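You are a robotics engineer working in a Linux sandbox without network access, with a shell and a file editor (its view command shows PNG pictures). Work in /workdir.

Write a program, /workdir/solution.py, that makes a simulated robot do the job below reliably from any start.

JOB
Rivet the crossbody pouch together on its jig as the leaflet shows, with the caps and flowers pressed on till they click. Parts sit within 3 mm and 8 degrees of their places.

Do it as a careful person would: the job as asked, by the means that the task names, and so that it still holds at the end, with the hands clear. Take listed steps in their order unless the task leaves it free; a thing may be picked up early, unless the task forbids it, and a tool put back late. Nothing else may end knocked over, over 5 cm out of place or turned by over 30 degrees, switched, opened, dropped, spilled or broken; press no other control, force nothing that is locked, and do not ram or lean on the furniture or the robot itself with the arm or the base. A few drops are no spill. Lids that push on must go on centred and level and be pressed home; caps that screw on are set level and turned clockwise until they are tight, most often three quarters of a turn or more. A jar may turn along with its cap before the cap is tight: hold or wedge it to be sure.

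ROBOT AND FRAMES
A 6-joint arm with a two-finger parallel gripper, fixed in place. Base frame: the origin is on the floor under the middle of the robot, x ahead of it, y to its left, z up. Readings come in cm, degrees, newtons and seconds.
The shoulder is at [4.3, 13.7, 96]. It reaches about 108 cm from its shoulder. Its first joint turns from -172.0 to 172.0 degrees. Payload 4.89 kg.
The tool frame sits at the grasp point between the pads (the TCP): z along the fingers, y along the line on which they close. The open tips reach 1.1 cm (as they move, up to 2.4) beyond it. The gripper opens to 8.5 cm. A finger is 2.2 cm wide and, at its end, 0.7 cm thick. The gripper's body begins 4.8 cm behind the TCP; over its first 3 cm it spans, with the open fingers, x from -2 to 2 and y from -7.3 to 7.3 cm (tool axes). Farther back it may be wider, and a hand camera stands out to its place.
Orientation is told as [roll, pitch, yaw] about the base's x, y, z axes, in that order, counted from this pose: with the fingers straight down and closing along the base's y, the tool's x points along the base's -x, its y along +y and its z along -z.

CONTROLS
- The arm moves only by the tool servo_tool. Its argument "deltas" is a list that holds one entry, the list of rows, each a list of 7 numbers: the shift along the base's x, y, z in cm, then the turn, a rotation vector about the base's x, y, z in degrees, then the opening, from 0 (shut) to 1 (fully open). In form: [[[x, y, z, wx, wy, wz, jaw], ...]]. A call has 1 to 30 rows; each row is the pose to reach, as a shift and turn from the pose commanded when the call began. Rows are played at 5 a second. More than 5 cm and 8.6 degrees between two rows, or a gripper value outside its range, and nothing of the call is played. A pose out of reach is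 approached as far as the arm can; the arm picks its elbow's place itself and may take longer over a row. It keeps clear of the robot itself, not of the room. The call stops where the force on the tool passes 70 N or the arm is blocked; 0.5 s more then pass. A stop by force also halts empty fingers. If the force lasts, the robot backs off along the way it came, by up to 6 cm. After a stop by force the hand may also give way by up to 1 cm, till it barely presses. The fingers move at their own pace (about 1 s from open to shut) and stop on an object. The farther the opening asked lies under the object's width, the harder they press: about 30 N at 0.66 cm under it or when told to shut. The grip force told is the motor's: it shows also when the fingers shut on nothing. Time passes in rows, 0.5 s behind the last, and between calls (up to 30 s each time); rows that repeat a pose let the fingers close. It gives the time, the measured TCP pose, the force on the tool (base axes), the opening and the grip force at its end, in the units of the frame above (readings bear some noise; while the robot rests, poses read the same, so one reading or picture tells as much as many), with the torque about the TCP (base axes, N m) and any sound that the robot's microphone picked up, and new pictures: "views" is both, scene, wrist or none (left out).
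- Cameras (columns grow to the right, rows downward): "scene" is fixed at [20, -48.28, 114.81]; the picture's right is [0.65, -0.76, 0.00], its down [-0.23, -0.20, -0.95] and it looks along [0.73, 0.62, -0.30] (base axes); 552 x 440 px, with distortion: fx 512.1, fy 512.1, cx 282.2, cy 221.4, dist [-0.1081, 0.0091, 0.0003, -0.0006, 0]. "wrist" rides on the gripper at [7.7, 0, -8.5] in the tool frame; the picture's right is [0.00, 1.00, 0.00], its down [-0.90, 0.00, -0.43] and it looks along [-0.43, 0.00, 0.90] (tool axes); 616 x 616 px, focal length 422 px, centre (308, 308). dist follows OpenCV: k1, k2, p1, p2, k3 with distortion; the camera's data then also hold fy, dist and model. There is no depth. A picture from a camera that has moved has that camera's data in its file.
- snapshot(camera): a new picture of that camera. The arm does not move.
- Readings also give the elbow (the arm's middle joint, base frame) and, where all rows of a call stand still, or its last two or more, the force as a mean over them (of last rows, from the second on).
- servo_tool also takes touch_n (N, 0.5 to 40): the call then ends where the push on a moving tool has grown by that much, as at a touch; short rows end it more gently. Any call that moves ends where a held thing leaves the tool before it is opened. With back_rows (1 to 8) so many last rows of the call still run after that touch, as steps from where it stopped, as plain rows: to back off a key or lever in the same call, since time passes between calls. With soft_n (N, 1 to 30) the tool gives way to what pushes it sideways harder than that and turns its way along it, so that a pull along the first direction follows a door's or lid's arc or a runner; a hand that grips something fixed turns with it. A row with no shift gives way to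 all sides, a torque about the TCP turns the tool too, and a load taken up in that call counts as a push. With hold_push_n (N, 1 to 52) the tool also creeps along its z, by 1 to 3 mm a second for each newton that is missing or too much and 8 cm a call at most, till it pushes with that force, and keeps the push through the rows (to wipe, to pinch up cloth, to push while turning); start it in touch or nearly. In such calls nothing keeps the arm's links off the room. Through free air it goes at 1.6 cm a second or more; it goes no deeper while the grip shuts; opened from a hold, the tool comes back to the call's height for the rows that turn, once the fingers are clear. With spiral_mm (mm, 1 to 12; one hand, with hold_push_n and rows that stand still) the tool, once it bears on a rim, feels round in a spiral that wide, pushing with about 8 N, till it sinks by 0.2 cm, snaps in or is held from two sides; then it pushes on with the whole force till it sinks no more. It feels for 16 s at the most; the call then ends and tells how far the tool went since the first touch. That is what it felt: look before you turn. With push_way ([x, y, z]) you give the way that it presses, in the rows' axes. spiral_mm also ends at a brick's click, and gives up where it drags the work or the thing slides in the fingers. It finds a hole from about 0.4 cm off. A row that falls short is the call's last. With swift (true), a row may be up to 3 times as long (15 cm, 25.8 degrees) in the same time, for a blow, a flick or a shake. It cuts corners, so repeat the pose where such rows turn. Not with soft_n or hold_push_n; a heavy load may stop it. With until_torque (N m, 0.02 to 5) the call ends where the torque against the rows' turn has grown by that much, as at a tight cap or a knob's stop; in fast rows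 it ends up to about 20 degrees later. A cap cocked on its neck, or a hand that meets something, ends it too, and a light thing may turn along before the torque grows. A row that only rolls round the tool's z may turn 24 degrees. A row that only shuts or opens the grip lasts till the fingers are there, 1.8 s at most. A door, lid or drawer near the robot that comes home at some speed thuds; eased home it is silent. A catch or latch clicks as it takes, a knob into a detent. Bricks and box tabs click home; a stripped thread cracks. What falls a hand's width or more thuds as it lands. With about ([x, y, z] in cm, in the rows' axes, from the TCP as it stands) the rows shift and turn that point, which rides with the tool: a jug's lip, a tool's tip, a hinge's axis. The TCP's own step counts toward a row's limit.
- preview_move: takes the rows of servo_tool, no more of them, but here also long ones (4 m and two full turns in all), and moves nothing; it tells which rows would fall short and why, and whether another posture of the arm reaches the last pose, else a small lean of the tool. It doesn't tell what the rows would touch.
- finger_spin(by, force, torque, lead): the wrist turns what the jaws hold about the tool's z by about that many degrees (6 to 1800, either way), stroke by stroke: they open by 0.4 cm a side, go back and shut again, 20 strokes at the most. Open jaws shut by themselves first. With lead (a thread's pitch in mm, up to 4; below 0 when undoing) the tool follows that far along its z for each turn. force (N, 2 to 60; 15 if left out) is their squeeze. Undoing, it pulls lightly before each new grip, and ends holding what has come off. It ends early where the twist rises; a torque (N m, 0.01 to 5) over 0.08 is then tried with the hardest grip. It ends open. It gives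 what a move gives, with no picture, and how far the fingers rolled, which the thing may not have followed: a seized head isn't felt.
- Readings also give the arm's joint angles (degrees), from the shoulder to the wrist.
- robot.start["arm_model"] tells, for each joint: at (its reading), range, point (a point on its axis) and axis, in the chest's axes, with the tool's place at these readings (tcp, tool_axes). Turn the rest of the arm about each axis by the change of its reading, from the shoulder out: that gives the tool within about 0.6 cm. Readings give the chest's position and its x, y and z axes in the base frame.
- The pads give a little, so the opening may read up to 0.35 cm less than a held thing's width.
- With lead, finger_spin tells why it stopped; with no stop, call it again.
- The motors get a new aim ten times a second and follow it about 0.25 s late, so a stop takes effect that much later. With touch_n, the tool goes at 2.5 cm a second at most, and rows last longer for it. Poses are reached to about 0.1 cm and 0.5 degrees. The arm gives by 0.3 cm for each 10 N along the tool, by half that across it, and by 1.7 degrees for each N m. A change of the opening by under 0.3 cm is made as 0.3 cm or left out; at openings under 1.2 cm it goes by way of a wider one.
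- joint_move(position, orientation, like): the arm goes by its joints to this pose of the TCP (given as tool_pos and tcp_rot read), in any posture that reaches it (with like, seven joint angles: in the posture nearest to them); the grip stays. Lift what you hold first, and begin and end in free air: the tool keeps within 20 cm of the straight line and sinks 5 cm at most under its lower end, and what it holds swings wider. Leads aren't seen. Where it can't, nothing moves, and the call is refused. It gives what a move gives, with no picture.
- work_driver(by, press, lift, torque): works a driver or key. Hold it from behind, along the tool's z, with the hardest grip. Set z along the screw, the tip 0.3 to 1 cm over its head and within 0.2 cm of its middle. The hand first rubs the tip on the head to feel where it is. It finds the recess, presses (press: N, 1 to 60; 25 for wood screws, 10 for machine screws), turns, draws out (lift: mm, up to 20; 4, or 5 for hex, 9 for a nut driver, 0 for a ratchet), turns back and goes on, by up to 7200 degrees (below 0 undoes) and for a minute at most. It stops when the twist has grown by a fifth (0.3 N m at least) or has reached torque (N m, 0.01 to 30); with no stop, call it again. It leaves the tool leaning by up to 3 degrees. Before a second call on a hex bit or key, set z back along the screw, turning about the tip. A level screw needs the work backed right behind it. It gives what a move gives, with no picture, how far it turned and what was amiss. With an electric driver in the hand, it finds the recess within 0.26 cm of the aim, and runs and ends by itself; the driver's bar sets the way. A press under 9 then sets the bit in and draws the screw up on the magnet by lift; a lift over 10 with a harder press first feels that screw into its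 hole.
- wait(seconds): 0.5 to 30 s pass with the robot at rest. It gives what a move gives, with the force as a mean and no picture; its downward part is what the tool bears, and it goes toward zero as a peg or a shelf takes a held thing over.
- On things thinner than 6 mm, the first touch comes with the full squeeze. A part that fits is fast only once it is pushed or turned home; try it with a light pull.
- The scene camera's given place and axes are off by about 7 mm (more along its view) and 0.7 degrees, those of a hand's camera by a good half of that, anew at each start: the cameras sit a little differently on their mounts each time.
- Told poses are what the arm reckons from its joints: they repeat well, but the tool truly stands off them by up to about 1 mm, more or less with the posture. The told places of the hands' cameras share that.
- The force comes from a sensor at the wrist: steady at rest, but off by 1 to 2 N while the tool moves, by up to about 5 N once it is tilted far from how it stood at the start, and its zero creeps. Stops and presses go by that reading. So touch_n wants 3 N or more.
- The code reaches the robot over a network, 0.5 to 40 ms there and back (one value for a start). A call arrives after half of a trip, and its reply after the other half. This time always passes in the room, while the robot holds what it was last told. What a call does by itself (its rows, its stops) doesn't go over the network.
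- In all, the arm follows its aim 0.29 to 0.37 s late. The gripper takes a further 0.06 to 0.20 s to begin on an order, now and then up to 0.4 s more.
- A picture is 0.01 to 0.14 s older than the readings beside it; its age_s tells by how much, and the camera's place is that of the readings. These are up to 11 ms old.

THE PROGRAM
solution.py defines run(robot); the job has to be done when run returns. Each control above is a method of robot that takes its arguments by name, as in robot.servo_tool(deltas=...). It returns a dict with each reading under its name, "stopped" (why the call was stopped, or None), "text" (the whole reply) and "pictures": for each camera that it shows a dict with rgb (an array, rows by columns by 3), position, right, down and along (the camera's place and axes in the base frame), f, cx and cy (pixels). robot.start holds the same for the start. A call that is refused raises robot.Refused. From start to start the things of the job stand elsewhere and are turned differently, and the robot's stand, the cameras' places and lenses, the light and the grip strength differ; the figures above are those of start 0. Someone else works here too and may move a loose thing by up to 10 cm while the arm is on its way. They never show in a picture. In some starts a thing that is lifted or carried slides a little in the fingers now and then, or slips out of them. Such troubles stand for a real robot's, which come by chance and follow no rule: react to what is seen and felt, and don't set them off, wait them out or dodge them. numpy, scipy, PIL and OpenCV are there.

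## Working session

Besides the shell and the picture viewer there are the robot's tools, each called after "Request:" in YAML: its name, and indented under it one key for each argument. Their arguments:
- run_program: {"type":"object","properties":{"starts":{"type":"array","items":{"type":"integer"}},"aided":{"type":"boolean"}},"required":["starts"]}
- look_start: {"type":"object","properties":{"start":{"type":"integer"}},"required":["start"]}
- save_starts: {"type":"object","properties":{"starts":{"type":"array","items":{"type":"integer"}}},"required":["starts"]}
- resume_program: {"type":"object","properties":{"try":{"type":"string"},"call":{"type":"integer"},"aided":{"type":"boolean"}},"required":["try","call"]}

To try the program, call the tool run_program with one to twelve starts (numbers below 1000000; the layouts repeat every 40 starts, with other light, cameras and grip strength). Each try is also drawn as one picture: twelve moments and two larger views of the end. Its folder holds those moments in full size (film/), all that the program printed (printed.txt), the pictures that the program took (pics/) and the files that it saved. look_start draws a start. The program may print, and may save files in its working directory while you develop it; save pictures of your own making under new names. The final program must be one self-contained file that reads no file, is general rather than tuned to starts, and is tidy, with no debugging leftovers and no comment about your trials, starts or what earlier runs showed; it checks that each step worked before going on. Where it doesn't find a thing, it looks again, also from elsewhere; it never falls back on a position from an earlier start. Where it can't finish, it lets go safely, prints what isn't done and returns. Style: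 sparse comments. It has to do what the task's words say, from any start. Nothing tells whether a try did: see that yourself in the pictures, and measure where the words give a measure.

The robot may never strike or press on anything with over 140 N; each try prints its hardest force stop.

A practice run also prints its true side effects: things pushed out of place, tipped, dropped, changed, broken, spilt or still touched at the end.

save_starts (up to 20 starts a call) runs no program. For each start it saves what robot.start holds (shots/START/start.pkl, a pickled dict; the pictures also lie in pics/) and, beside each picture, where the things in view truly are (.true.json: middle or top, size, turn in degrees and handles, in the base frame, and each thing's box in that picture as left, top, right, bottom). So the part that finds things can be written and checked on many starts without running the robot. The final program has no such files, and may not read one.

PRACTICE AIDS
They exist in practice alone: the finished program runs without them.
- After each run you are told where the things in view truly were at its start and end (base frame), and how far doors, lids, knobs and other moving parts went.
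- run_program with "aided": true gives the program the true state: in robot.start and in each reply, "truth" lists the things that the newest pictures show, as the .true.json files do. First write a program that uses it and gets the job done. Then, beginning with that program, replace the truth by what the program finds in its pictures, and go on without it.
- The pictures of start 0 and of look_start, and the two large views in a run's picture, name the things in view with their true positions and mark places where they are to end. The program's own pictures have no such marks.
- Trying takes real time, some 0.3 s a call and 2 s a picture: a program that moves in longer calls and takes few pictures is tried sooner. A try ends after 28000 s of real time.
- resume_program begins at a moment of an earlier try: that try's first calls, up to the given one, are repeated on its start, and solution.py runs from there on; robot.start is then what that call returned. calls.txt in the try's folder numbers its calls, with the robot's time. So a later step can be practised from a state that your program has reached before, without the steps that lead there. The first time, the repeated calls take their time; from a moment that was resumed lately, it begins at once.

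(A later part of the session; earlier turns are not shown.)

Request:
run_program:
  starts: [3000,3042,3085,3127,3171,3214,3259,3302,3346,3389,3435,3479]

```text
start 3000: the program ran to its end; ended at 461 s after 222 calls; force stops 0; side effects: none; picture: runs/064_start3000/film.png
truly, at the start (base frame, cm): rivet post middle [78.1, -0.6, 76.3], turned -90.0 degrees; rivet post middle [78.1, -4.8, 76.3], turned -90.0 degrees; rivet post middle [78.0, -9.0, 76.3], turned -90.0 degrees; rivet post middle [82.3, -0.7, 76.3], turned -90.0 degrees; rivet post middle [82.3, -4.9, 76.3], turned -90.0 degrees; rivet post middle [82.2, -9.0, 76.3], turned -90.0 degrees; back panel middle [86.5, 52.6, 76.2], turned -91.0 degrees; tall pocket middle [85.7, 38.7, 76.2], turned -91.0 degrees; short pocket middle [89.7, -20.0, 76.2], turned -90.0 degrees; strap tab middle [79.0, -16.0, 76.0], turned -90.0 degrees; strap tab middle [79.0, -23.0, 76.0], turned -90.0 degrees; rivet cap middle [86.5, -0.7, 76.0], turned -90.0 degrees; rivet cap middle [86.5, -4.9, 76.0], turned -90.0 degrees; rivet cap middle [86.4, -9.1, 76.0], turned -90.0 degrees; rivet cap middle [90.7, -0.7, 76.0], turned -90.0 degrees; rivet cap middle [90.7, -4.9, 76.0], turned -90.0 degrees
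truly, at the end (base frame, cm): back panel middle [94.1, 16.4, 77.1], turned -90.0 degrees; tall pocket middle [92.2, 16.5, 77.3], turned -90.0 degrees; short pocket middle [90.1, 16.5, 77.6], turned -90.0 degrees; strap tab middle [98.8, 23.0, 77.5], turned 90.0 degrees; strap tab middle [98.8, 9.9, 77.5], turned -91.0 degrees; rivet cap middle [98.8, 12.1, 77.7], turned -90.0 degrees; rivet cap middle [94.8, 12.1, 77.7], turned -90.0 degrees; rivet cap middle [85.3, 20.9, 77.7], turned -91.0 degrees; rivet cap middle [98.8, 20.9, 77.7], turned -90.0 degrees; rivet cap middle [94.8, 20.9, 77.7], turned -91.0 degrees; rivet cap middle [85.3, 12.1, 77.7], turned -91.0 degrees; felt flower middle [88.2, 18.1, 77.8], turned -90.0 degrees; felt flower middle [90.0, 14.6, 77.8], turned -90.0 degrees; rivet jig middle [94.0, 16.5, 76.1], turned -90.0 degrees; crossbody pouch leaflet middle [118.5, 16.5, 88.3], turned -90.0 degrees; rivet tray middle [85.8, -12.5, 75.6], turned -90.0 degrees
Done: the pouch is riveted together.

start 3042: the program ran to its end; ended at 486 s after 233 calls; force stops 0; side effects: none; picture: runs/064_start3042/film.png
truly, at the start (base frame, cm): rivet post middle [70.4, -3.8, 76.3], turned -93.0 degrees; rivet post middle [70.1, -8.0, 76.3], turned -93.0 degrees; rivet post middle [69.9, -12.1, 76.3], turned -93.0 degrees; rivet post middle [74.5, -4.0, 76.3], turned -93.0 degrees; rivet post middle [74.3, -8.2, 76.3], turned -93.0 degrees; rivet post middle [74.1, -12.4, 76.3], turned -93.0 degrees; back panel middle [78.0, 46.7, 76.2], turned -89.0 degrees; tall pocket middle [77.9, 32.7, 76.2], turned -89.0 degrees; short pocket middle [81.0, -23.7, 76.2], turned -93.0 degrees; strap tab middle [70.5, -19.2,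 76.0], turned -93.0 degrees; strap tab middle [70.1, -26.2, 76.0], turned -93.0 degrees; rivet cap middle [78.7, -4.2, 76.0], turned -93.0 degrees; rivet cap middle [78.5, -8.4, 76.0], turned -93.0 degrees; rivet cap middle [78.3, -12.6, 76.0], turned -93.0 degrees; rivet cap middle [82.9, -4.5, 76.0], turned -93.0 degrees; rivet cap middle [82.7, -8.7, 76.0], turned -93.0 degrees
truly, at the end (base frame, cm): back panel middle [84.1, 11.5, 77.1], turned -90.0 degrees; tall pocket middle [82.2, 11.5, 77.3], turned -90.0 degrees; short pocket middle [80.1, 11.5, 77.6], turned -90.0 degrees; strap tab middle [88.8, 18.0, 77.5], turned 90.0 degrees; strap tab middle [88.8, 4.9, 77.5], turned -91.0 degrees; rivet cap middle [88.8, 7.1, 77.7], turned -93.0 degrees; rivet cap middle [84.8, 7.1, 77.7], turned -93.0 degrees; rivet cap middle [75.3, 15.9, 77.7], turned -94.0 degrees; rivet cap middle [88.8, 15.9, 77.7], turned -93.0 degrees; rivet cap middle [84.8, 15.9, 77.7], turned -94.0 degrees; rivet cap middle [75.3, 7.1, 77.7], turned -94.0 degrees; felt flower middle [78.2, 13.1, 77.8], turned -90.0 degrees; felt flower middle [80.0, 9.6, 77.8], turned -90.0 degrees; rivet jig middle [84.0, 11.5, 76.1], turned -90.0 degrees; crossbody pouch leaflet middle [108.5, 11.5, 88.3], turned -90.0 degrees; rivet tray middle [77.5, -16.0, 75.6], turned -93.0 degrees
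Post 6: the rivet post is not where it was. Trying again.
Done: the pouch is riveted together.

start 3085: the program ran to its end; ended at 492 s after 234 calls; force stops 0; side effects: none; picture: runs/064_start3085/film.png
truly, at the start (base frame, cm): rivet post middle [75.2, 4.3, 76.3], turned -90.0 degrees; rivet post middle [75.2, 0.1, 76.3], turned -90.0 degrees; rivet post middle [75.2, -4.1, 76.3], turned -90.0 degrees; rivet post middle [79.4, 4.3, 76.3], turned -90.0 degrees; rivet post middle [79.4, 0.1, 76.3], turned -90.0 degrees; rivet post middle [79.4, -4.1, 76.3], turned -90.0 degrees; back panel middle [82.6, 58.9, 76.2], turned -88.0 degrees; tall pocket middle [82.6, 44.9, 76.2], turned -88.0 degrees; short pocket middle [86.9, -15.0, 76.2], turned -90.0 degrees; strap tab middle [76.2, -11.1, 76.0], turned -90.0 degrees; strap tab middle [76.2, -18.1, 76.0], turned -90.0 degrees; rivet cap middle [83.6, 4.3, 76.0], turned -90.0 degrees; rivet cap middle [83.6, 0.1, 76.0], turned -90.0 degrees; rivet cap middle [83.6, -4.1, 76.0], turned -90.0 degrees; rivet cap middle [87.8, 4.3, 76.0], turned -90.0 degrees; rivet cap middle [87.8, 0.1, 76.0], turned -90.0 degrees
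truly, at the end (base frame, cm): back panel middle [89.1, 21.5, 77.1], turned -90.0 degrees; tall pocket middle [87.2, 21.5, 77.3], turned -90.0 degrees; short pocket middle [85.1, 21.5, 77.6], turned -90.0 degrees; strap tab middle [93.7, 28.0, 77.5], turned 91.0 degrees; strap tab middle [93.8, 14.9, 77.5], turned -92.0 degrees; rivet cap middle [93.8, 17.1, 77.7], turned -90.0 degrees; rivet cap middle [89.8, 17.1, 77.7], turned -91.0 degrees; rivet cap middle [80.3, 25.9, 77.7], turned -90.0 degrees; rivet cap middle [93.8, 25.9, 77.7], turned -90.0 degrees; rivet cap middle [89.8, 25.9, 77.7], turned -90.0 degrees; rivet cap middle [80.3, 17.1, 77.7], turned -92.0 degrees; felt flower middle [83.2, 23.1, 77.8], turned -91.0 degrees; felt flower middle [85.0, 19.6, 77.8], turned -89.0 degrees; rivet jig middle [89.0, 21.5, 76.1], turned -90.0 degrees; crossbody pouch leaflet middle [113.5, 21.5, 88.3], turned -90.0 degrees; rivet tray middle [83.0, -7.5, 75.6], turned -90.0 degrees
Done: the pouch is riveted together.

start 3127: the program ran to its end; ended at 485 s after 229 calls; force stops 0; side effects: none; picture: runs/064_start3127/film.png
truly, at the start (base frame, cm): rivet post middle [68.8, -11.0, 76.3], turned -89.0 degrees; rivet post middle [68.9, -15.2, 76.3], turned -89.0 degrees; rivet post middle [68.9, -19.4, 76.3], turned -89.0 degrees; rivet post middle [73.0, -11.0, 76.3], turned -89.0 degrees; rivet post middle [73.1, -15.2, 76.3], turned -89.0 degrees; rivet post middle [73.1, -19.4, 76.3], turned -89.0 degrees; back panel middle [76.6, 41.3, 76.2], turned -91.0 degrees; tall pocket middle [76.0, 27.3, 76.2], turned -91.0 degrees; short pocket middle [80.7, -30.2, 76.2], turned -89.0 degrees; strap tab middle [70.0, -26.4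, 76.0], turned -89.0 degrees; strap tab middle [70.1, -33.4, 76.0], turned -89.0 degrees; rivet cap middle [77.2, -10.9, 76.0], turned -89.0 degrees; rivet cap middle [77.3, -15.1, 76.0], turned -89.0 degrees; rivet cap middle [77.3, -19.3, 76.0], turned -89.0 degrees; rivet cap middle [81.4, -10.9, 76.0], turned -89.0 degrees; rivet cap middle [81.5, -15.1, 76.0], turned -89.0 degrees
truly, at the end (base frame, cm): back panel middle [84.0, 6.5, 77.1], turned -90.0 degrees; tall pocket middle [82.1, 6.5, 77.3], turned -90.0 degrees; short pocket middle [80.2, 6.5, 77.6], turned -90.0 degrees; strap tab middle [88.8, 13.0, 77.5], turned 90.0 degrees; strap tab middle [88.9, -0.1, 77.5], turned -90.0 degrees; rivet cap middle [88.8, 2.1, 77.7], turned -90.0 degrees; rivet cap middle [84.8, 2.1, 77.7], turned -89.0 degrees; rivet cap middle [75.3, 10.9, 77.7], turned -89.0 degrees; rivet cap middle [88.8, 10.8, 77.7], turned -90.0 degrees; rivet cap middle [84.8, 10.9, 77.7], turned -90.0 degrees; rivet cap middle [75.3, 2.1, 77.7], turned -68.0 degrees; felt flower middle [78.3, 8.1, 77.8], turned -90.0 degrees; felt flower middle [80.1, 4.6, 77.8], turned -90.0 degrees; rivet jig middle [84.0, 6.5, 76.1], turned -90.0 degrees; crossbody pouch leaflet middle [108.5, 6.5, 88.3], turned -90.0 degrees; panel tray middle [76.5, 34.3, 75.6], turned -91.0 degrees
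Cap 6: the rivet cap is not where it was. Trying again.
Done: the pouch is riveted together.

start 3171: the program ran to its end; ended at 622 s after 283 calls; force stops 0; side effects: none; picture: runs/064_start3171/film.png
truly, at the start (base frame, cm): rivet post middle [75.2, 5.3, 76.3], turned -92.0 degrees; rivet post middle [75.1, 1.1, 76.3], turned -92.0 degrees; rivet post middle [74.9, -3.1, 76.3], turned -92.0 degrees; rivet post middle [79.4, 5.2, 76.3], turned -92.0 degrees; rivet post middle [79.3, 1.0, 76.3], turned -92.0 degrees; back panel middle [82.4, 59.6, 76.2], turned -90.0 degrees; tall pocket middle [82.0, 45.6, 76.2], turned -90.0 degrees; short pocket middle [86.3, -14.4, 76.2], turned -92.0 degrees; strap tab middle [75.8, -10.1, 76.0], turned -92.0 degrees; strap tab middle [75.5, -17.1, 76.0], turned -92.0 degrees; rivet cap middle [83.6, 5.0, 76.0], turned -92.0 degrees; rivet cap middle [83.5, 0.8, 76.0], turned -92.0 degrees; rivet cap middle [83.3, -3.4, 76.0], turned -92.0 degrees; rivet cap middle [87.8, 4.9, 76.0], turned -92.0 degrees; rivet cap middle [87.7, 0.7, 76.0], turned -92.0 degrees; rivet cap middle [87.5, -3.5, 76.0], turned -92.0 degrees
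truly, at the end (base frame, cm): back panel middle [89.1, 21.5, 77.1], turned -90.0 degrees; tall pocket middle [87.2, 21.5, 77.3], turned -90.0 degrees; short pocket middle [85.1, 21.4, 77.6], turned -90.0 degrees; strap tab middle [93.7, 28.1, 77.5], turned 91.0 degrees; strap tab middle [93.8, 14.9, 77.5], turned -91.0 degrees; rivet cap middle [93.8, 17.1, 77.7], turned -96.0 degrees; rivet cap middle [89.8, 17.1, 77.7], turned -92.0 degrees; rivet cap middle [80.3, 25.9, 77.7], turned -92.0 degrees; rivet cap middle [93.8, 25.9, 77.7], turned 25.0 degrees; rivet cap middle [89.8, 25.9, 77.7], turned -92.0 degrees; rivet cap middle [80.3, 17.0, 77.7], turned -92.0 degrees; felt flower middle [83.2, 23.0, 77.8], turned -90.0 degrees; felt flower middle [85.0, 19.5, 77.8], turned -91.0 degrees; rivet jig middle [89.0, 21.5, 76.1], turned -90.0 degrees; crossbody pouch leaflet middle [113.5, 21.5, 88.3], turned -90.0 degrees; rivet tray middle [82.6, -6.7, 75.6], turned -92.0 degrees
Post 3: the part left the fingers. Trying again.
Post 5: the part left the fingers. Trying again.
Cap 1: the part left the fingers. Trying again.
Done: the pouch is riveted together.

start 3214: the program ran to its end; ended at 674 s after 293 calls; force stops 0; side effects: none; picture: runs/064_start3214/film.png
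truly, at the start (base frame, cm): rivet post middle [70.3, 0.4, 76.3], turned -92.0 degrees; rivet post middle [70.2, -3.8, 76.3], turned -92.0 degrees; rivet post middle [70.1, -8.0, 76.3], turned -92.0 degrees; rivet post middle [74.5, 0.3, 76.3], turned -92.0 degrees; rivet post middle [74.4, -3.9, 76.3], turned -92.0 degrees; rivet post middle [74.3, -8.1, 76.3], turned -92.0 degrees; back panel middle [76.7, 50.3, 76.2], turned -90.0 degrees; tall pocket middle [76.2, 36.3, 76.2], turned -90.0 degrees; short pocket middle [81.5, -19.2, 76.2], turned -92.0 degrees; strap tab middle [71.0, -15.0, 76.0], turned -92.0 degrees; strap tab middle [70.8, -22.0, 76.0], turned -92.0 degrees; rivet cap middle [78.7, 0.2, 76.0], turned -92.0 degrees; rivet cap middle [78.6, -4.0, 76.0], turned -92.0 degrees; rivet cap middle [78.5, -8.2, 76.0], turned -92.0 degrees; rivet cap middle [82.9, 0.1, 76.0], turned -92.0 degrees; rivet cap middle [82.8, -4.1, 76.0], turned -92.0 degrees
truly, at the end (base frame, cm): back panel middle [84.0, 16.5, 77.1], turned -90.0 degrees; tall pocket middle [82.2, 16.6, 77.3], turned -90.0 degrees; short pocket middle [80.0, 16.5, 77.6], turned -90.0 degrees; strap tab middle [88.8, 23.1, 77.5], turned 90.0 degrees; strap tab middle [88.9, 9.9, 77.5], turned -91.0 degrees; rivet cap middle [88.8, 12.1, 77.7], turned -113.0 degrees; rivet cap middle [84.8, 12.1, 77.7], turned -116.0 degrees; rivet cap middle [75.3, 20.9, 77.7], turned -92.0 degrees; rivet cap middle [88.8, 20.9, 77.7], turned 159.0 degrees; rivet cap middle [84.8, 20.9, 77.7], turned -93.0 degrees; rivet cap middle [75.3, 12.1, 77.7], turned -92.0 degrees; felt flower middle [78.1, 18.1, 77.8], turned -91.0 degrees; felt flower middle [79.9, 14.6, 77.8], turned -90.0 degrees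; rivet jig middle [84.0, 16.5, 76.1], turned -90.0 degrees; crossbody pouch leaflet middle [108.5, 16.5, 88.3], turned -90.0 degrees; panel tray middle [76.7, 43.3, 75.6], turned -90.0 degrees
Post 3: the part left the fingers. Trying again.
Post 5: the part left the fingers. Trying again.
Done: the pouch is riveted together.

start 3259: the program ran to its end; ended at 1289 s after 545 calls; force stops 0; side effects: none; picture: runs/064_start3259/film.png
truly, at the start (base frame, cm): rivet post middle [68.5, 3.5, 76.3], turned -86.0 degrees; rivet post middle [68.8, -0.6, 76.3], turned -86.0 degrees; rivet post middle [69.1, -4.8, 76.3], turned -86.0 degrees; rivet post middle [72.7, 3.8, 76.3], turned -86.0 degrees; rivet post middle [73.0, -0.3, 76.3], turned -86.0 degrees; rivet post middle [73.3, -4.5, 76.3], turned -86.0 degrees; back panel middle [76.8, 59.1, 76.2], turned -93.0 degrees; tall pocket middle [75.8, 45.1, 76.2], turned -93.0 degrees; short pocket middle [81.6, -14.9, 76.2], turned -86.0 degrees; strap tab middle [70.7, -11.8, 76.0], turned -86.0 degrees; strap tab middle [71.2, -18.7, 76.0], turned -86.0 degrees; rivet cap middle [76.9, 4.2, 76.0], turned -86.0 degrees; rivet cap middle [77.2, 0.0, 76.0], turned -86.0 degrees; rivet cap middle [77.5, -4.2, 76.0], turned -86.0 degrees; rivet cap middle [81.1, 4.5, 76.0], turned -86.0 degrees; rivet cap middle [81.4, 0.3, 76.0], turned -86.0 degrees
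truly, at the end (base frame, cm): back panel middle [84.1, 21.5, 77.1], turned -90.0 degrees; tall pocket middle [82.2, 21.5, 77.3], turned -90.0 degrees; short pocket middle [80.2, 21.5, 77.6], turned -90.0 degrees; strap tab middle [88.8, 27.9, 77.5], turned 91.0 degrees; strap tab middle [88.8, 14.9, 77.5], turned -92.0 degrees; rivet cap middle [88.9, 17.1, 77.7], turned -85.0 degrees; rivet cap middle [84.8, 17.1, 77.7], turned -85.0 degrees; rivet cap middle [75.4, 25.9, 77.7], turned -85.0 degrees; rivet cap middle [88.9, 25.9, 77.7], turned -66.0 degrees; rivet cap middle [84.9, 25.9, 77.7], turned -85.0 degrees; rivet cap middle [75.4, 17.1, 77.7], turned -85.0 degrees; felt flower middle [78.2, 23.1, 77.8], turned -89.0 degrees; felt flower middle [80.1, 19.6, 77.8], turned -89.0 degrees; rivet jig middle [84.0, 21.5, 76.1], turned -90.0 degrees; crossbody pouch leaflet middle [108.5, 21.5, 88.3], turned -90.0 degrees; rivet tray middle [77.2, -7.7, 75.6], turned -86.0 degrees
Cap 1: the cap 1 will not go in. Trying again.
Cap 2: the rivet cap is not where it was. Trying again.
Cap 2: the rivet cap is not where it was. Trying again.
Cap 2: the rivet cap is not where it was. Trying again.
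Cap 2: the rivet cap is not where it was. Trying again.
Cap 2: the rivet cap is not where it was. Trying again.
Done: the pouch is riveted together.

start 3302: the program ran to its end; ended at 458 s after 222 calls; force stops 0; side effects: none; picture: runs/064_start3302/film.png
truly, at the start (base frame, cm): rivet post middle [78.9, 5.2, 76.3], turned -92.0 degrees; rivet post middle [78.8, 1.0, 76.3], turned -92.0 degrees; rivet post middle [78.6, -3.2, 76.3], turned -92.0 degrees; rivet post middle [83.1, 5.0, 76.3], turned -92.0 degrees; rivet post middle [83.0, 0.8, 76.3], turned -92.0 degrees; rivet post middle [82.8, -3.3, 76.3], turned -92.0 degrees; back panel middle [88.0, 57.5, 76.2], turned -90.0 degrees; tall pocket middle [87.6, 43.5, 76.2], turned -90.0 degrees; short pocket middle [90.0, -14.5, 76.2], turned -92.0 degrees; strap tab middle [79.4, -10.3, 76.0], turned -92.0 degrees; strap tab middle [79.2, -17.3, 76.0], turned -92.0 degrees; rivet cap middle [87.3, 4.9, 76.0], turned -92.0 degrees; rivet cap middle [87.2, 0.7, 76.0], turned -92.0 degrees; rivet cap middle [87.0, -3.5, 76.0], turned -92.0 degrees; rivet cap middle [91.5, 4.8, 76.0], turned -92.0 degrees; rivet cap middle [91.4, 0.6, 76.0], turned -92.0 degrees
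truly, at the end (base frame, cm): back panel middle [94.0, 21.4, 77.1], turned -90.0 degrees; tall pocket middle [92.1, 21.5, 77.3], turned -90.0 degrees; short pocket middle [90.1, 21.5, 77.6], turned -90.0 degrees; strap tab middle [98.8, 27.9, 77.5], turned 90.0 degrees; strap tab middle [98.8, 14.9, 77.5], turned -92.0 degrees; rivet cap middle [98.8, 17.1, 77.7], turned -92.0 degrees; rivet cap middle [94.8, 17.1, 77.7], turned -92.0 degrees; rivet cap middle [85.3, 25.9, 77.7], turned -93.0 degrees; rivet cap middle [98.8, 25.8, 77.7], turned -92.0 degrees; rivet cap middle [94.8, 25.9, 77.7], turned -93.0 degrees; rivet cap middle [85.3, 17.1, 77.7], turned -92.0 degrees; felt flower middle [88.2, 23.1, 77.8], turned -90.0 degrees; felt flower middle [90.0, 19.6, 77.8], turned -89.0 degrees; rivet jig middle [94.0, 21.5, 76.1], turned -90.0 degrees; crossbody pouch leaflet middle [118.5, 21.5, 88.3], turned -90.0 degrees; rivet tray middle [86.3, -6.9, 75.6], turned -92.0 degrees
Done: the pouch is riveted together.

start 3346: the program ran to its end; ended at 502 s after 240 calls; force stops 0; side effects: none; picture: runs/064_start3346/film.png
truly, at the start (base frame, cm): rivet post middle [74.8, -9.0, 76.3], turned -92.0 degrees; rivet post middle [74.7, -13.2, 76.3], turned -92.0 degrees; rivet post middle [74.6, -17.4, 76.3], turned -92.0 degrees; rivet post middle [79.0, -9.1, 76.3], turned -92.0 degrees; rivet post middle [78.9, -13.3, 76.3], turned -92.0 degrees; rivet post middle [78.8, -17.5, 76.3], turned -92.0 degrees; back panel middle [82.3, 42.8, 76.2], turned -91.0 degrees; tall pocket middle [81.6, 28.9, 76.2], turned -91.0 degrees; short pocket middle [86.0, -28.6, 76.2], turned -92.0 degrees; strap tab middle [75.4, -24.4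, 76.0], turned -92.0 degrees; strap tab middle [75.2, -31.4, 76.0], turned -92.0 degrees; rivet cap middle [83.2, -9.2, 76.0], turned -92.0 degrees; rivet cap middle [83.1, -13.4, 76.0], turned -92.0 degrees; rivet cap middle [83.0, -17.6, 76.0], turned -92.0 degrees; rivet cap middle [87.4, -9.3, 76.0], turned -92.0 degrees; rivet cap middle [87.3, -13.5, 76.0], turned -92.0 degrees
truly, at the end (base frame, cm): back panel middle [89.1, 6.5, 77.1], turned -90.0 degrees; tall pocket middle [87.2, 6.5, 77.3], turned -90.0 degrees; short pocket middle [85.2, 6.5, 77.6], turned -90.0 degrees; strap tab middle [93.7, 13.1, 77.5], turned 90.0 degrees; strap tab middle [93.8, -0.1, 77.5], turned -91.0 degrees; rivet cap middle [93.8, 2.1, 77.7], turned -92.0 degrees; rivet cap middle [89.8, 2.1, 77.7], turned -92.0 degrees; rivet cap middle [80.3, 10.9, 77.7], turned -92.0 degrees; rivet cap middle [93.8, 10.9, 77.7], turned -92.0 degrees; rivet cap middle [89.8, 10.9, 77.7], turned -92.0 degrees; rivet cap middle [80.3, 2.1, 77.7], turned -92.0 degrees; felt flower middle [83.3, 8.1, 77.8], turned -90.0 degrees; felt flower middle [85.1, 4.6, 77.8], turned -90.0 degrees; rivet jig middle [89.0, 6.5, 76.1], turned -90.0 degrees; crossbody pouch leaflet middle [113.5, 6.5, 88.3], turned -90.0 degrees; rivet tray middle [82.3, -21.0, 75.6], turned -92.0 degrees
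Post 1: the part left the fingers. Trying again.
Post 5: the part left the fingers. Trying again.
Done: the pouch is riveted together.

start 3389: the program ran to its end; ended at 460 s after 225 calls; force stops 0; side effects: none; picture: runs/064_start3389/film.png
truly, at the start (base frame, cm): rivet post middle [70.1, 6.4, 76.3], turned -92.0 degrees; rivet post middle [70.0, 2.2, 76.3], turned -92.0 degrees; rivet post middle [69.9, -2.0, 76.3], turned -92.0 degrees; rivet post middle [74.3, 6.3, 76.3], turned -92.0 degrees; rivet post middle [74.2, 2.1, 76.3], turned -92.0 degrees; rivet post middle [74.1, -2.1, 76.3], turned -92.0 degrees; back panel middle [77.6, 55.8, 76.2], turned -91.0 degrees; tall pocket middle [77.0, 41.9, 76.2], turned -91.0 degrees; short pocket middle [81.2, -13.2, 76.2], turned -92.0 degrees; strap tab middle [70.7, -9.0, 76.0], turned -92.0 degrees; strap tab middle [70.5, -16.0, 76.0], turned -92.0 degrees; rivet cap middle [78.5, 6.2, 76.0], turned -92.0 degrees; rivet cap middle [78.4, 2.0, 76.0], turned -92.0 degrees; rivet cap middle [78.3, -2.2, 76.0], turned -92.0 degrees; rivet cap middle [82.7, 6.0, 76.0], turned -92.0 degrees; rivet cap middle [82.6, 1.9, 76.0], turned -92.0 degrees
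truly, at the end (base frame, cm): back panel middle [84.0, 21.5, 77.1], turned -90.0 degrees; tall pocket middle [82.1, 21.5, 77.3], turned -90.0 degrees; short pocket middle [80.1, 21.5, 77.6], turned -90.0 degrees; strap tab middle [88.7, 28.1, 77.5], turned 91.0 degrees; strap tab middle [88.8, 14.9, 77.5], turned -91.0 degrees; rivet cap middle [88.8, 17.1, 77.7], turned -92.0 degrees; rivet cap middle [84.8, 17.1, 77.7], turned -92.0 degrees; rivet cap middle [75.3, 25.9, 77.7], turned -92.0 degrees; rivet cap middle [88.8, 25.9, 77.7], turned -92.0 degrees; rivet cap middle [84.8, 25.9, 77.7], turned -92.0 degrees; rivet cap middle [75.3, 17.1, 77.7], turned -92.0 degrees; felt flower middle [78.2, 23.1, 77.8], turned -90.0 degrees; felt flower middle [80.0, 19.6, 77.8], turned -91.0 degrees; rivet jig middle [84.0, 21.5, 76.1], turned -90.0 degrees; crossbody pouch leaflet middle [108.5, 21.5, 88.3], turned -90.0 degrees; rivet tray middle [77.6, -5.6, 75.6], turned -92.0 degrees
Done: the pouch is riveted together.

start 3435: the program ran to its end; ended at 452 s after 222 calls; force stops 0; side effects: none; picture: runs/064_start3435/film.png
truly, at the start (base frame, cm): rivet post middle [80.1, 5.9, 76.3], turned -94.0 degrees; rivet post middle [79.8, 1.7, 76.3], turned -94.0 degrees; rivet post middle [79.5, -2.5, 76.3], turned -94.0 degrees; rivet post middle [84.3, 5.6, 76.3], turned -94.0 degrees; rivet post middle [84.0, 1.4, 76.3], turned -94.0 degrees; rivet post middle [83.7, -2.7, 76.3], turned -94.0 degrees; back panel middle [87.1, 57.5, 76.2], turned -91.0 degrees; tall pocket middle [86.5, 43.5, 76.2], turned -91.0 degrees; short pocket middle [90.4, -14.2, 76.2], turned -94.0 degrees; strap tab middle [80.0, -9.5, 76.0],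 turned -94.0 degrees; strap tab middle [79.5, -16.5, 76.0], turned -94.0 degrees; rivet cap middle [88.4, 5.3, 76.0], turned -94.0 degrees; rivet cap middle [88.2, 1.1, 76.0], turned -94.0 degrees; rivet cap middle [87.9, -3.0, 76.0], turned -94.0 degrees; rivet cap middle [92.6, 5.0, 76.0], turned -94.0 degrees; rivet cap middle [92.3, 0.8, 76.0], turned -94.0 degrees
truly, at the end (base frame, cm): back panel middle [94.1, 21.4, 77.1], turned -90.0 degrees; tall pocket middle [92.1, 21.5, 77.3], turned -90.0 degrees; short pocket middle [90.1, 21.5, 77.6], turned -90.0 degrees; strap tab middle [98.8, 27.9, 77.5], turned 90.0 degrees; strap tab middle [98.8, 14.9, 77.5], turned -92.0 degrees; rivet cap middle [98.8, 17.1, 77.7], turned -95.0 degrees; rivet cap middle [94.8, 17.0, 77.7], turned -95.0 degrees; rivet cap middle [85.3, 25.9, 77.7], turned -95.0 degrees; rivet cap middle [98.8, 25.8, 77.7], turned -95.0 degrees; rivet cap middle [94.8, 25.9, 77.7], turned -95.0 degrees; rivet cap middle [85.3, 17.1, 77.7], turned -95.0 degrees; felt flower middle [88.2, 23.1, 77.8], turned -91.0 degrees; felt flower middle [90.0, 19.6, 77.8], turned -90.0 degrees; rivet jig middle [94.0, 21.5, 76.1], turned -90.0 degrees; crossbody pouch leaflet middle [118.5, 21.5, 88.3], turned -90.0 degrees; rivet tray middle [87.0, -6.4, 75.6], turned -94.0 degrees
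truly, parts that move: sewing pedal turns from 0 (shut) to 11 (open) degrees: -0 at the start, -0 to -0 on the way, -0 at the end
Done: the pouch is riveted together.

start 3479: the program ran to its end; ended at 466 s after 225 calls; force stops 0; side effects: none; picture: runs/064_start3479/film.png
truly, at the start (base frame, cm): rivet post middle [74.2, -8.5, 76.3], turned -92.0 degrees; rivet post middle [74.0, -12.7, 76.3], turned -92.0 degrees; rivet post middle [73.8, -16.9, 76.3], turned -92.0 degrees; rivet post middle [78.4, -8.7, 76.3], turned -92.0 degrees; rivet post middle [78.2, -12.9, 76.3], turned -92.0 degrees; rivet post middle [78.0, -17.0, 76.3], turned -92.0 degrees; back panel middle [81.5, 43.7, 76.2], turned -90.0 degrees; tall pocket middle [81.1, 29.7, 76.2], turned -90.0 degrees; short pocket middle [85.1, -28.2, 76.2], turned -92.0 degrees; strap tab middle [74.6, -23.9, 76.0], turned -92.0 degrees; strap tab middle [74.3, -30.9, 76.0], turned -92.0 degrees; rivet cap middle [82.6, -8.8, 76.0], turned -92.0 degrees; rivet cap middle [82.4, -13.0, 76.0], turned -92.0 degrees; rivet cap middle [82.2, -17.2, 76.0], turned -92.0 degrees; rivet cap middle [86.7, -9.0, 76.0], turned -92.0 degrees; rivet cap middle [86.6, -13.2, 76.0], turned -92.0 degrees
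truly, at the end (base frame, cm): back panel middle [89.1, 6.5, 77.1], turned -90.0 degrees; tall pocket middle [87.1, 6.5, 77.3], turned -90.0 degrees; short pocket middle [85.0, 6.4, 77.6], turned -90.0 degrees; strap tab middle [93.8, 13.1, 77.5], turned 89.0 degrees; strap tab middle [93.8, -0.1, 77.5], turned -90.0 degrees; rivet cap middle [93.8, 2.1, 77.7], turned -93.0 degrees; rivet cap middle [89.8, 2.1, 77.7], turned -93.0 degrees; rivet cap middle [80.3, 10.9, 77.7], turned -93.0 degrees; rivet cap middle [93.8, 10.9, 77.7], turned -93.0 degrees; rivet cap middle [89.8, 10.9, 77.7], turned -93.0 degrees; rivet cap middle [80.3, 2.0, 77.7], turned -93.0 degrees; felt flower middle [83.1, 8.0, 77.8], turned -90.0 degrees; felt flower middle [84.9, 4.5, 77.8], turned -89.0 degrees; rivet jig middle [89.0, 6.5, 76.1], turned -90.0 degrees; crossbody pouch leaflet middle [113.5, 6.5, 88.3], turned -90.0 degrees; rivet tray middle [81.5, -20.6, 75.6], turned -92.0 degrees
Done: the pouch is riveted together.
```

```bash
cd /workdir && cmp solution.py final_v19.py && echo same && wc solution.py && ls runs | tail -30 && cat runs/064_start3259/printed.txt && ls runs/064_start3259 && ls runs/064_start3259/pics | wc -l
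```

```text
same
 1621  9938 81503 solution.py
062_start750
062_start762
062_start771
062_start783
062_start797
062_start808
063_start2003
063_start2046
063_start2089
063_start2132
063_start2175
063_start2218
063_start2261
063_start2304
063_start2347
063_start2390
063_start2433
063_start2476
064_start3000
064_start3042
064_start3085
064_start3127
064_start3171
064_start3214
064_start3259
064_start3302
064_start3346
064_start3389
064_start3435
064_start3479
Cap 1: the cap 1 will not go in. Trying again.
Cap 2: the rivet cap is not where it was. Trying again.
Cap 2: the rivet cap is not where it was. Trying again.
Cap 2: the rivet cap is not where it was. Trying again.
Cap 2: the rivet cap is not where it was. Trying again.
Cap 2: the rivet cap is not where it was. Trying again.
Done: the pouch is riveted together.
calls.txt
film
film.png
pics
printed.txt
solution.py
398
```

```bash
cd /workdir; wc -l src/*.py
```

```text
   76 src/a_geom.py
  172 src/b_shapes.py
  220 src/c_vision.py
  242 src/d_find.py
  113 src/e_arm.py
  253 src/f_look.py
  576 src/g_job.py
 1652 total
```

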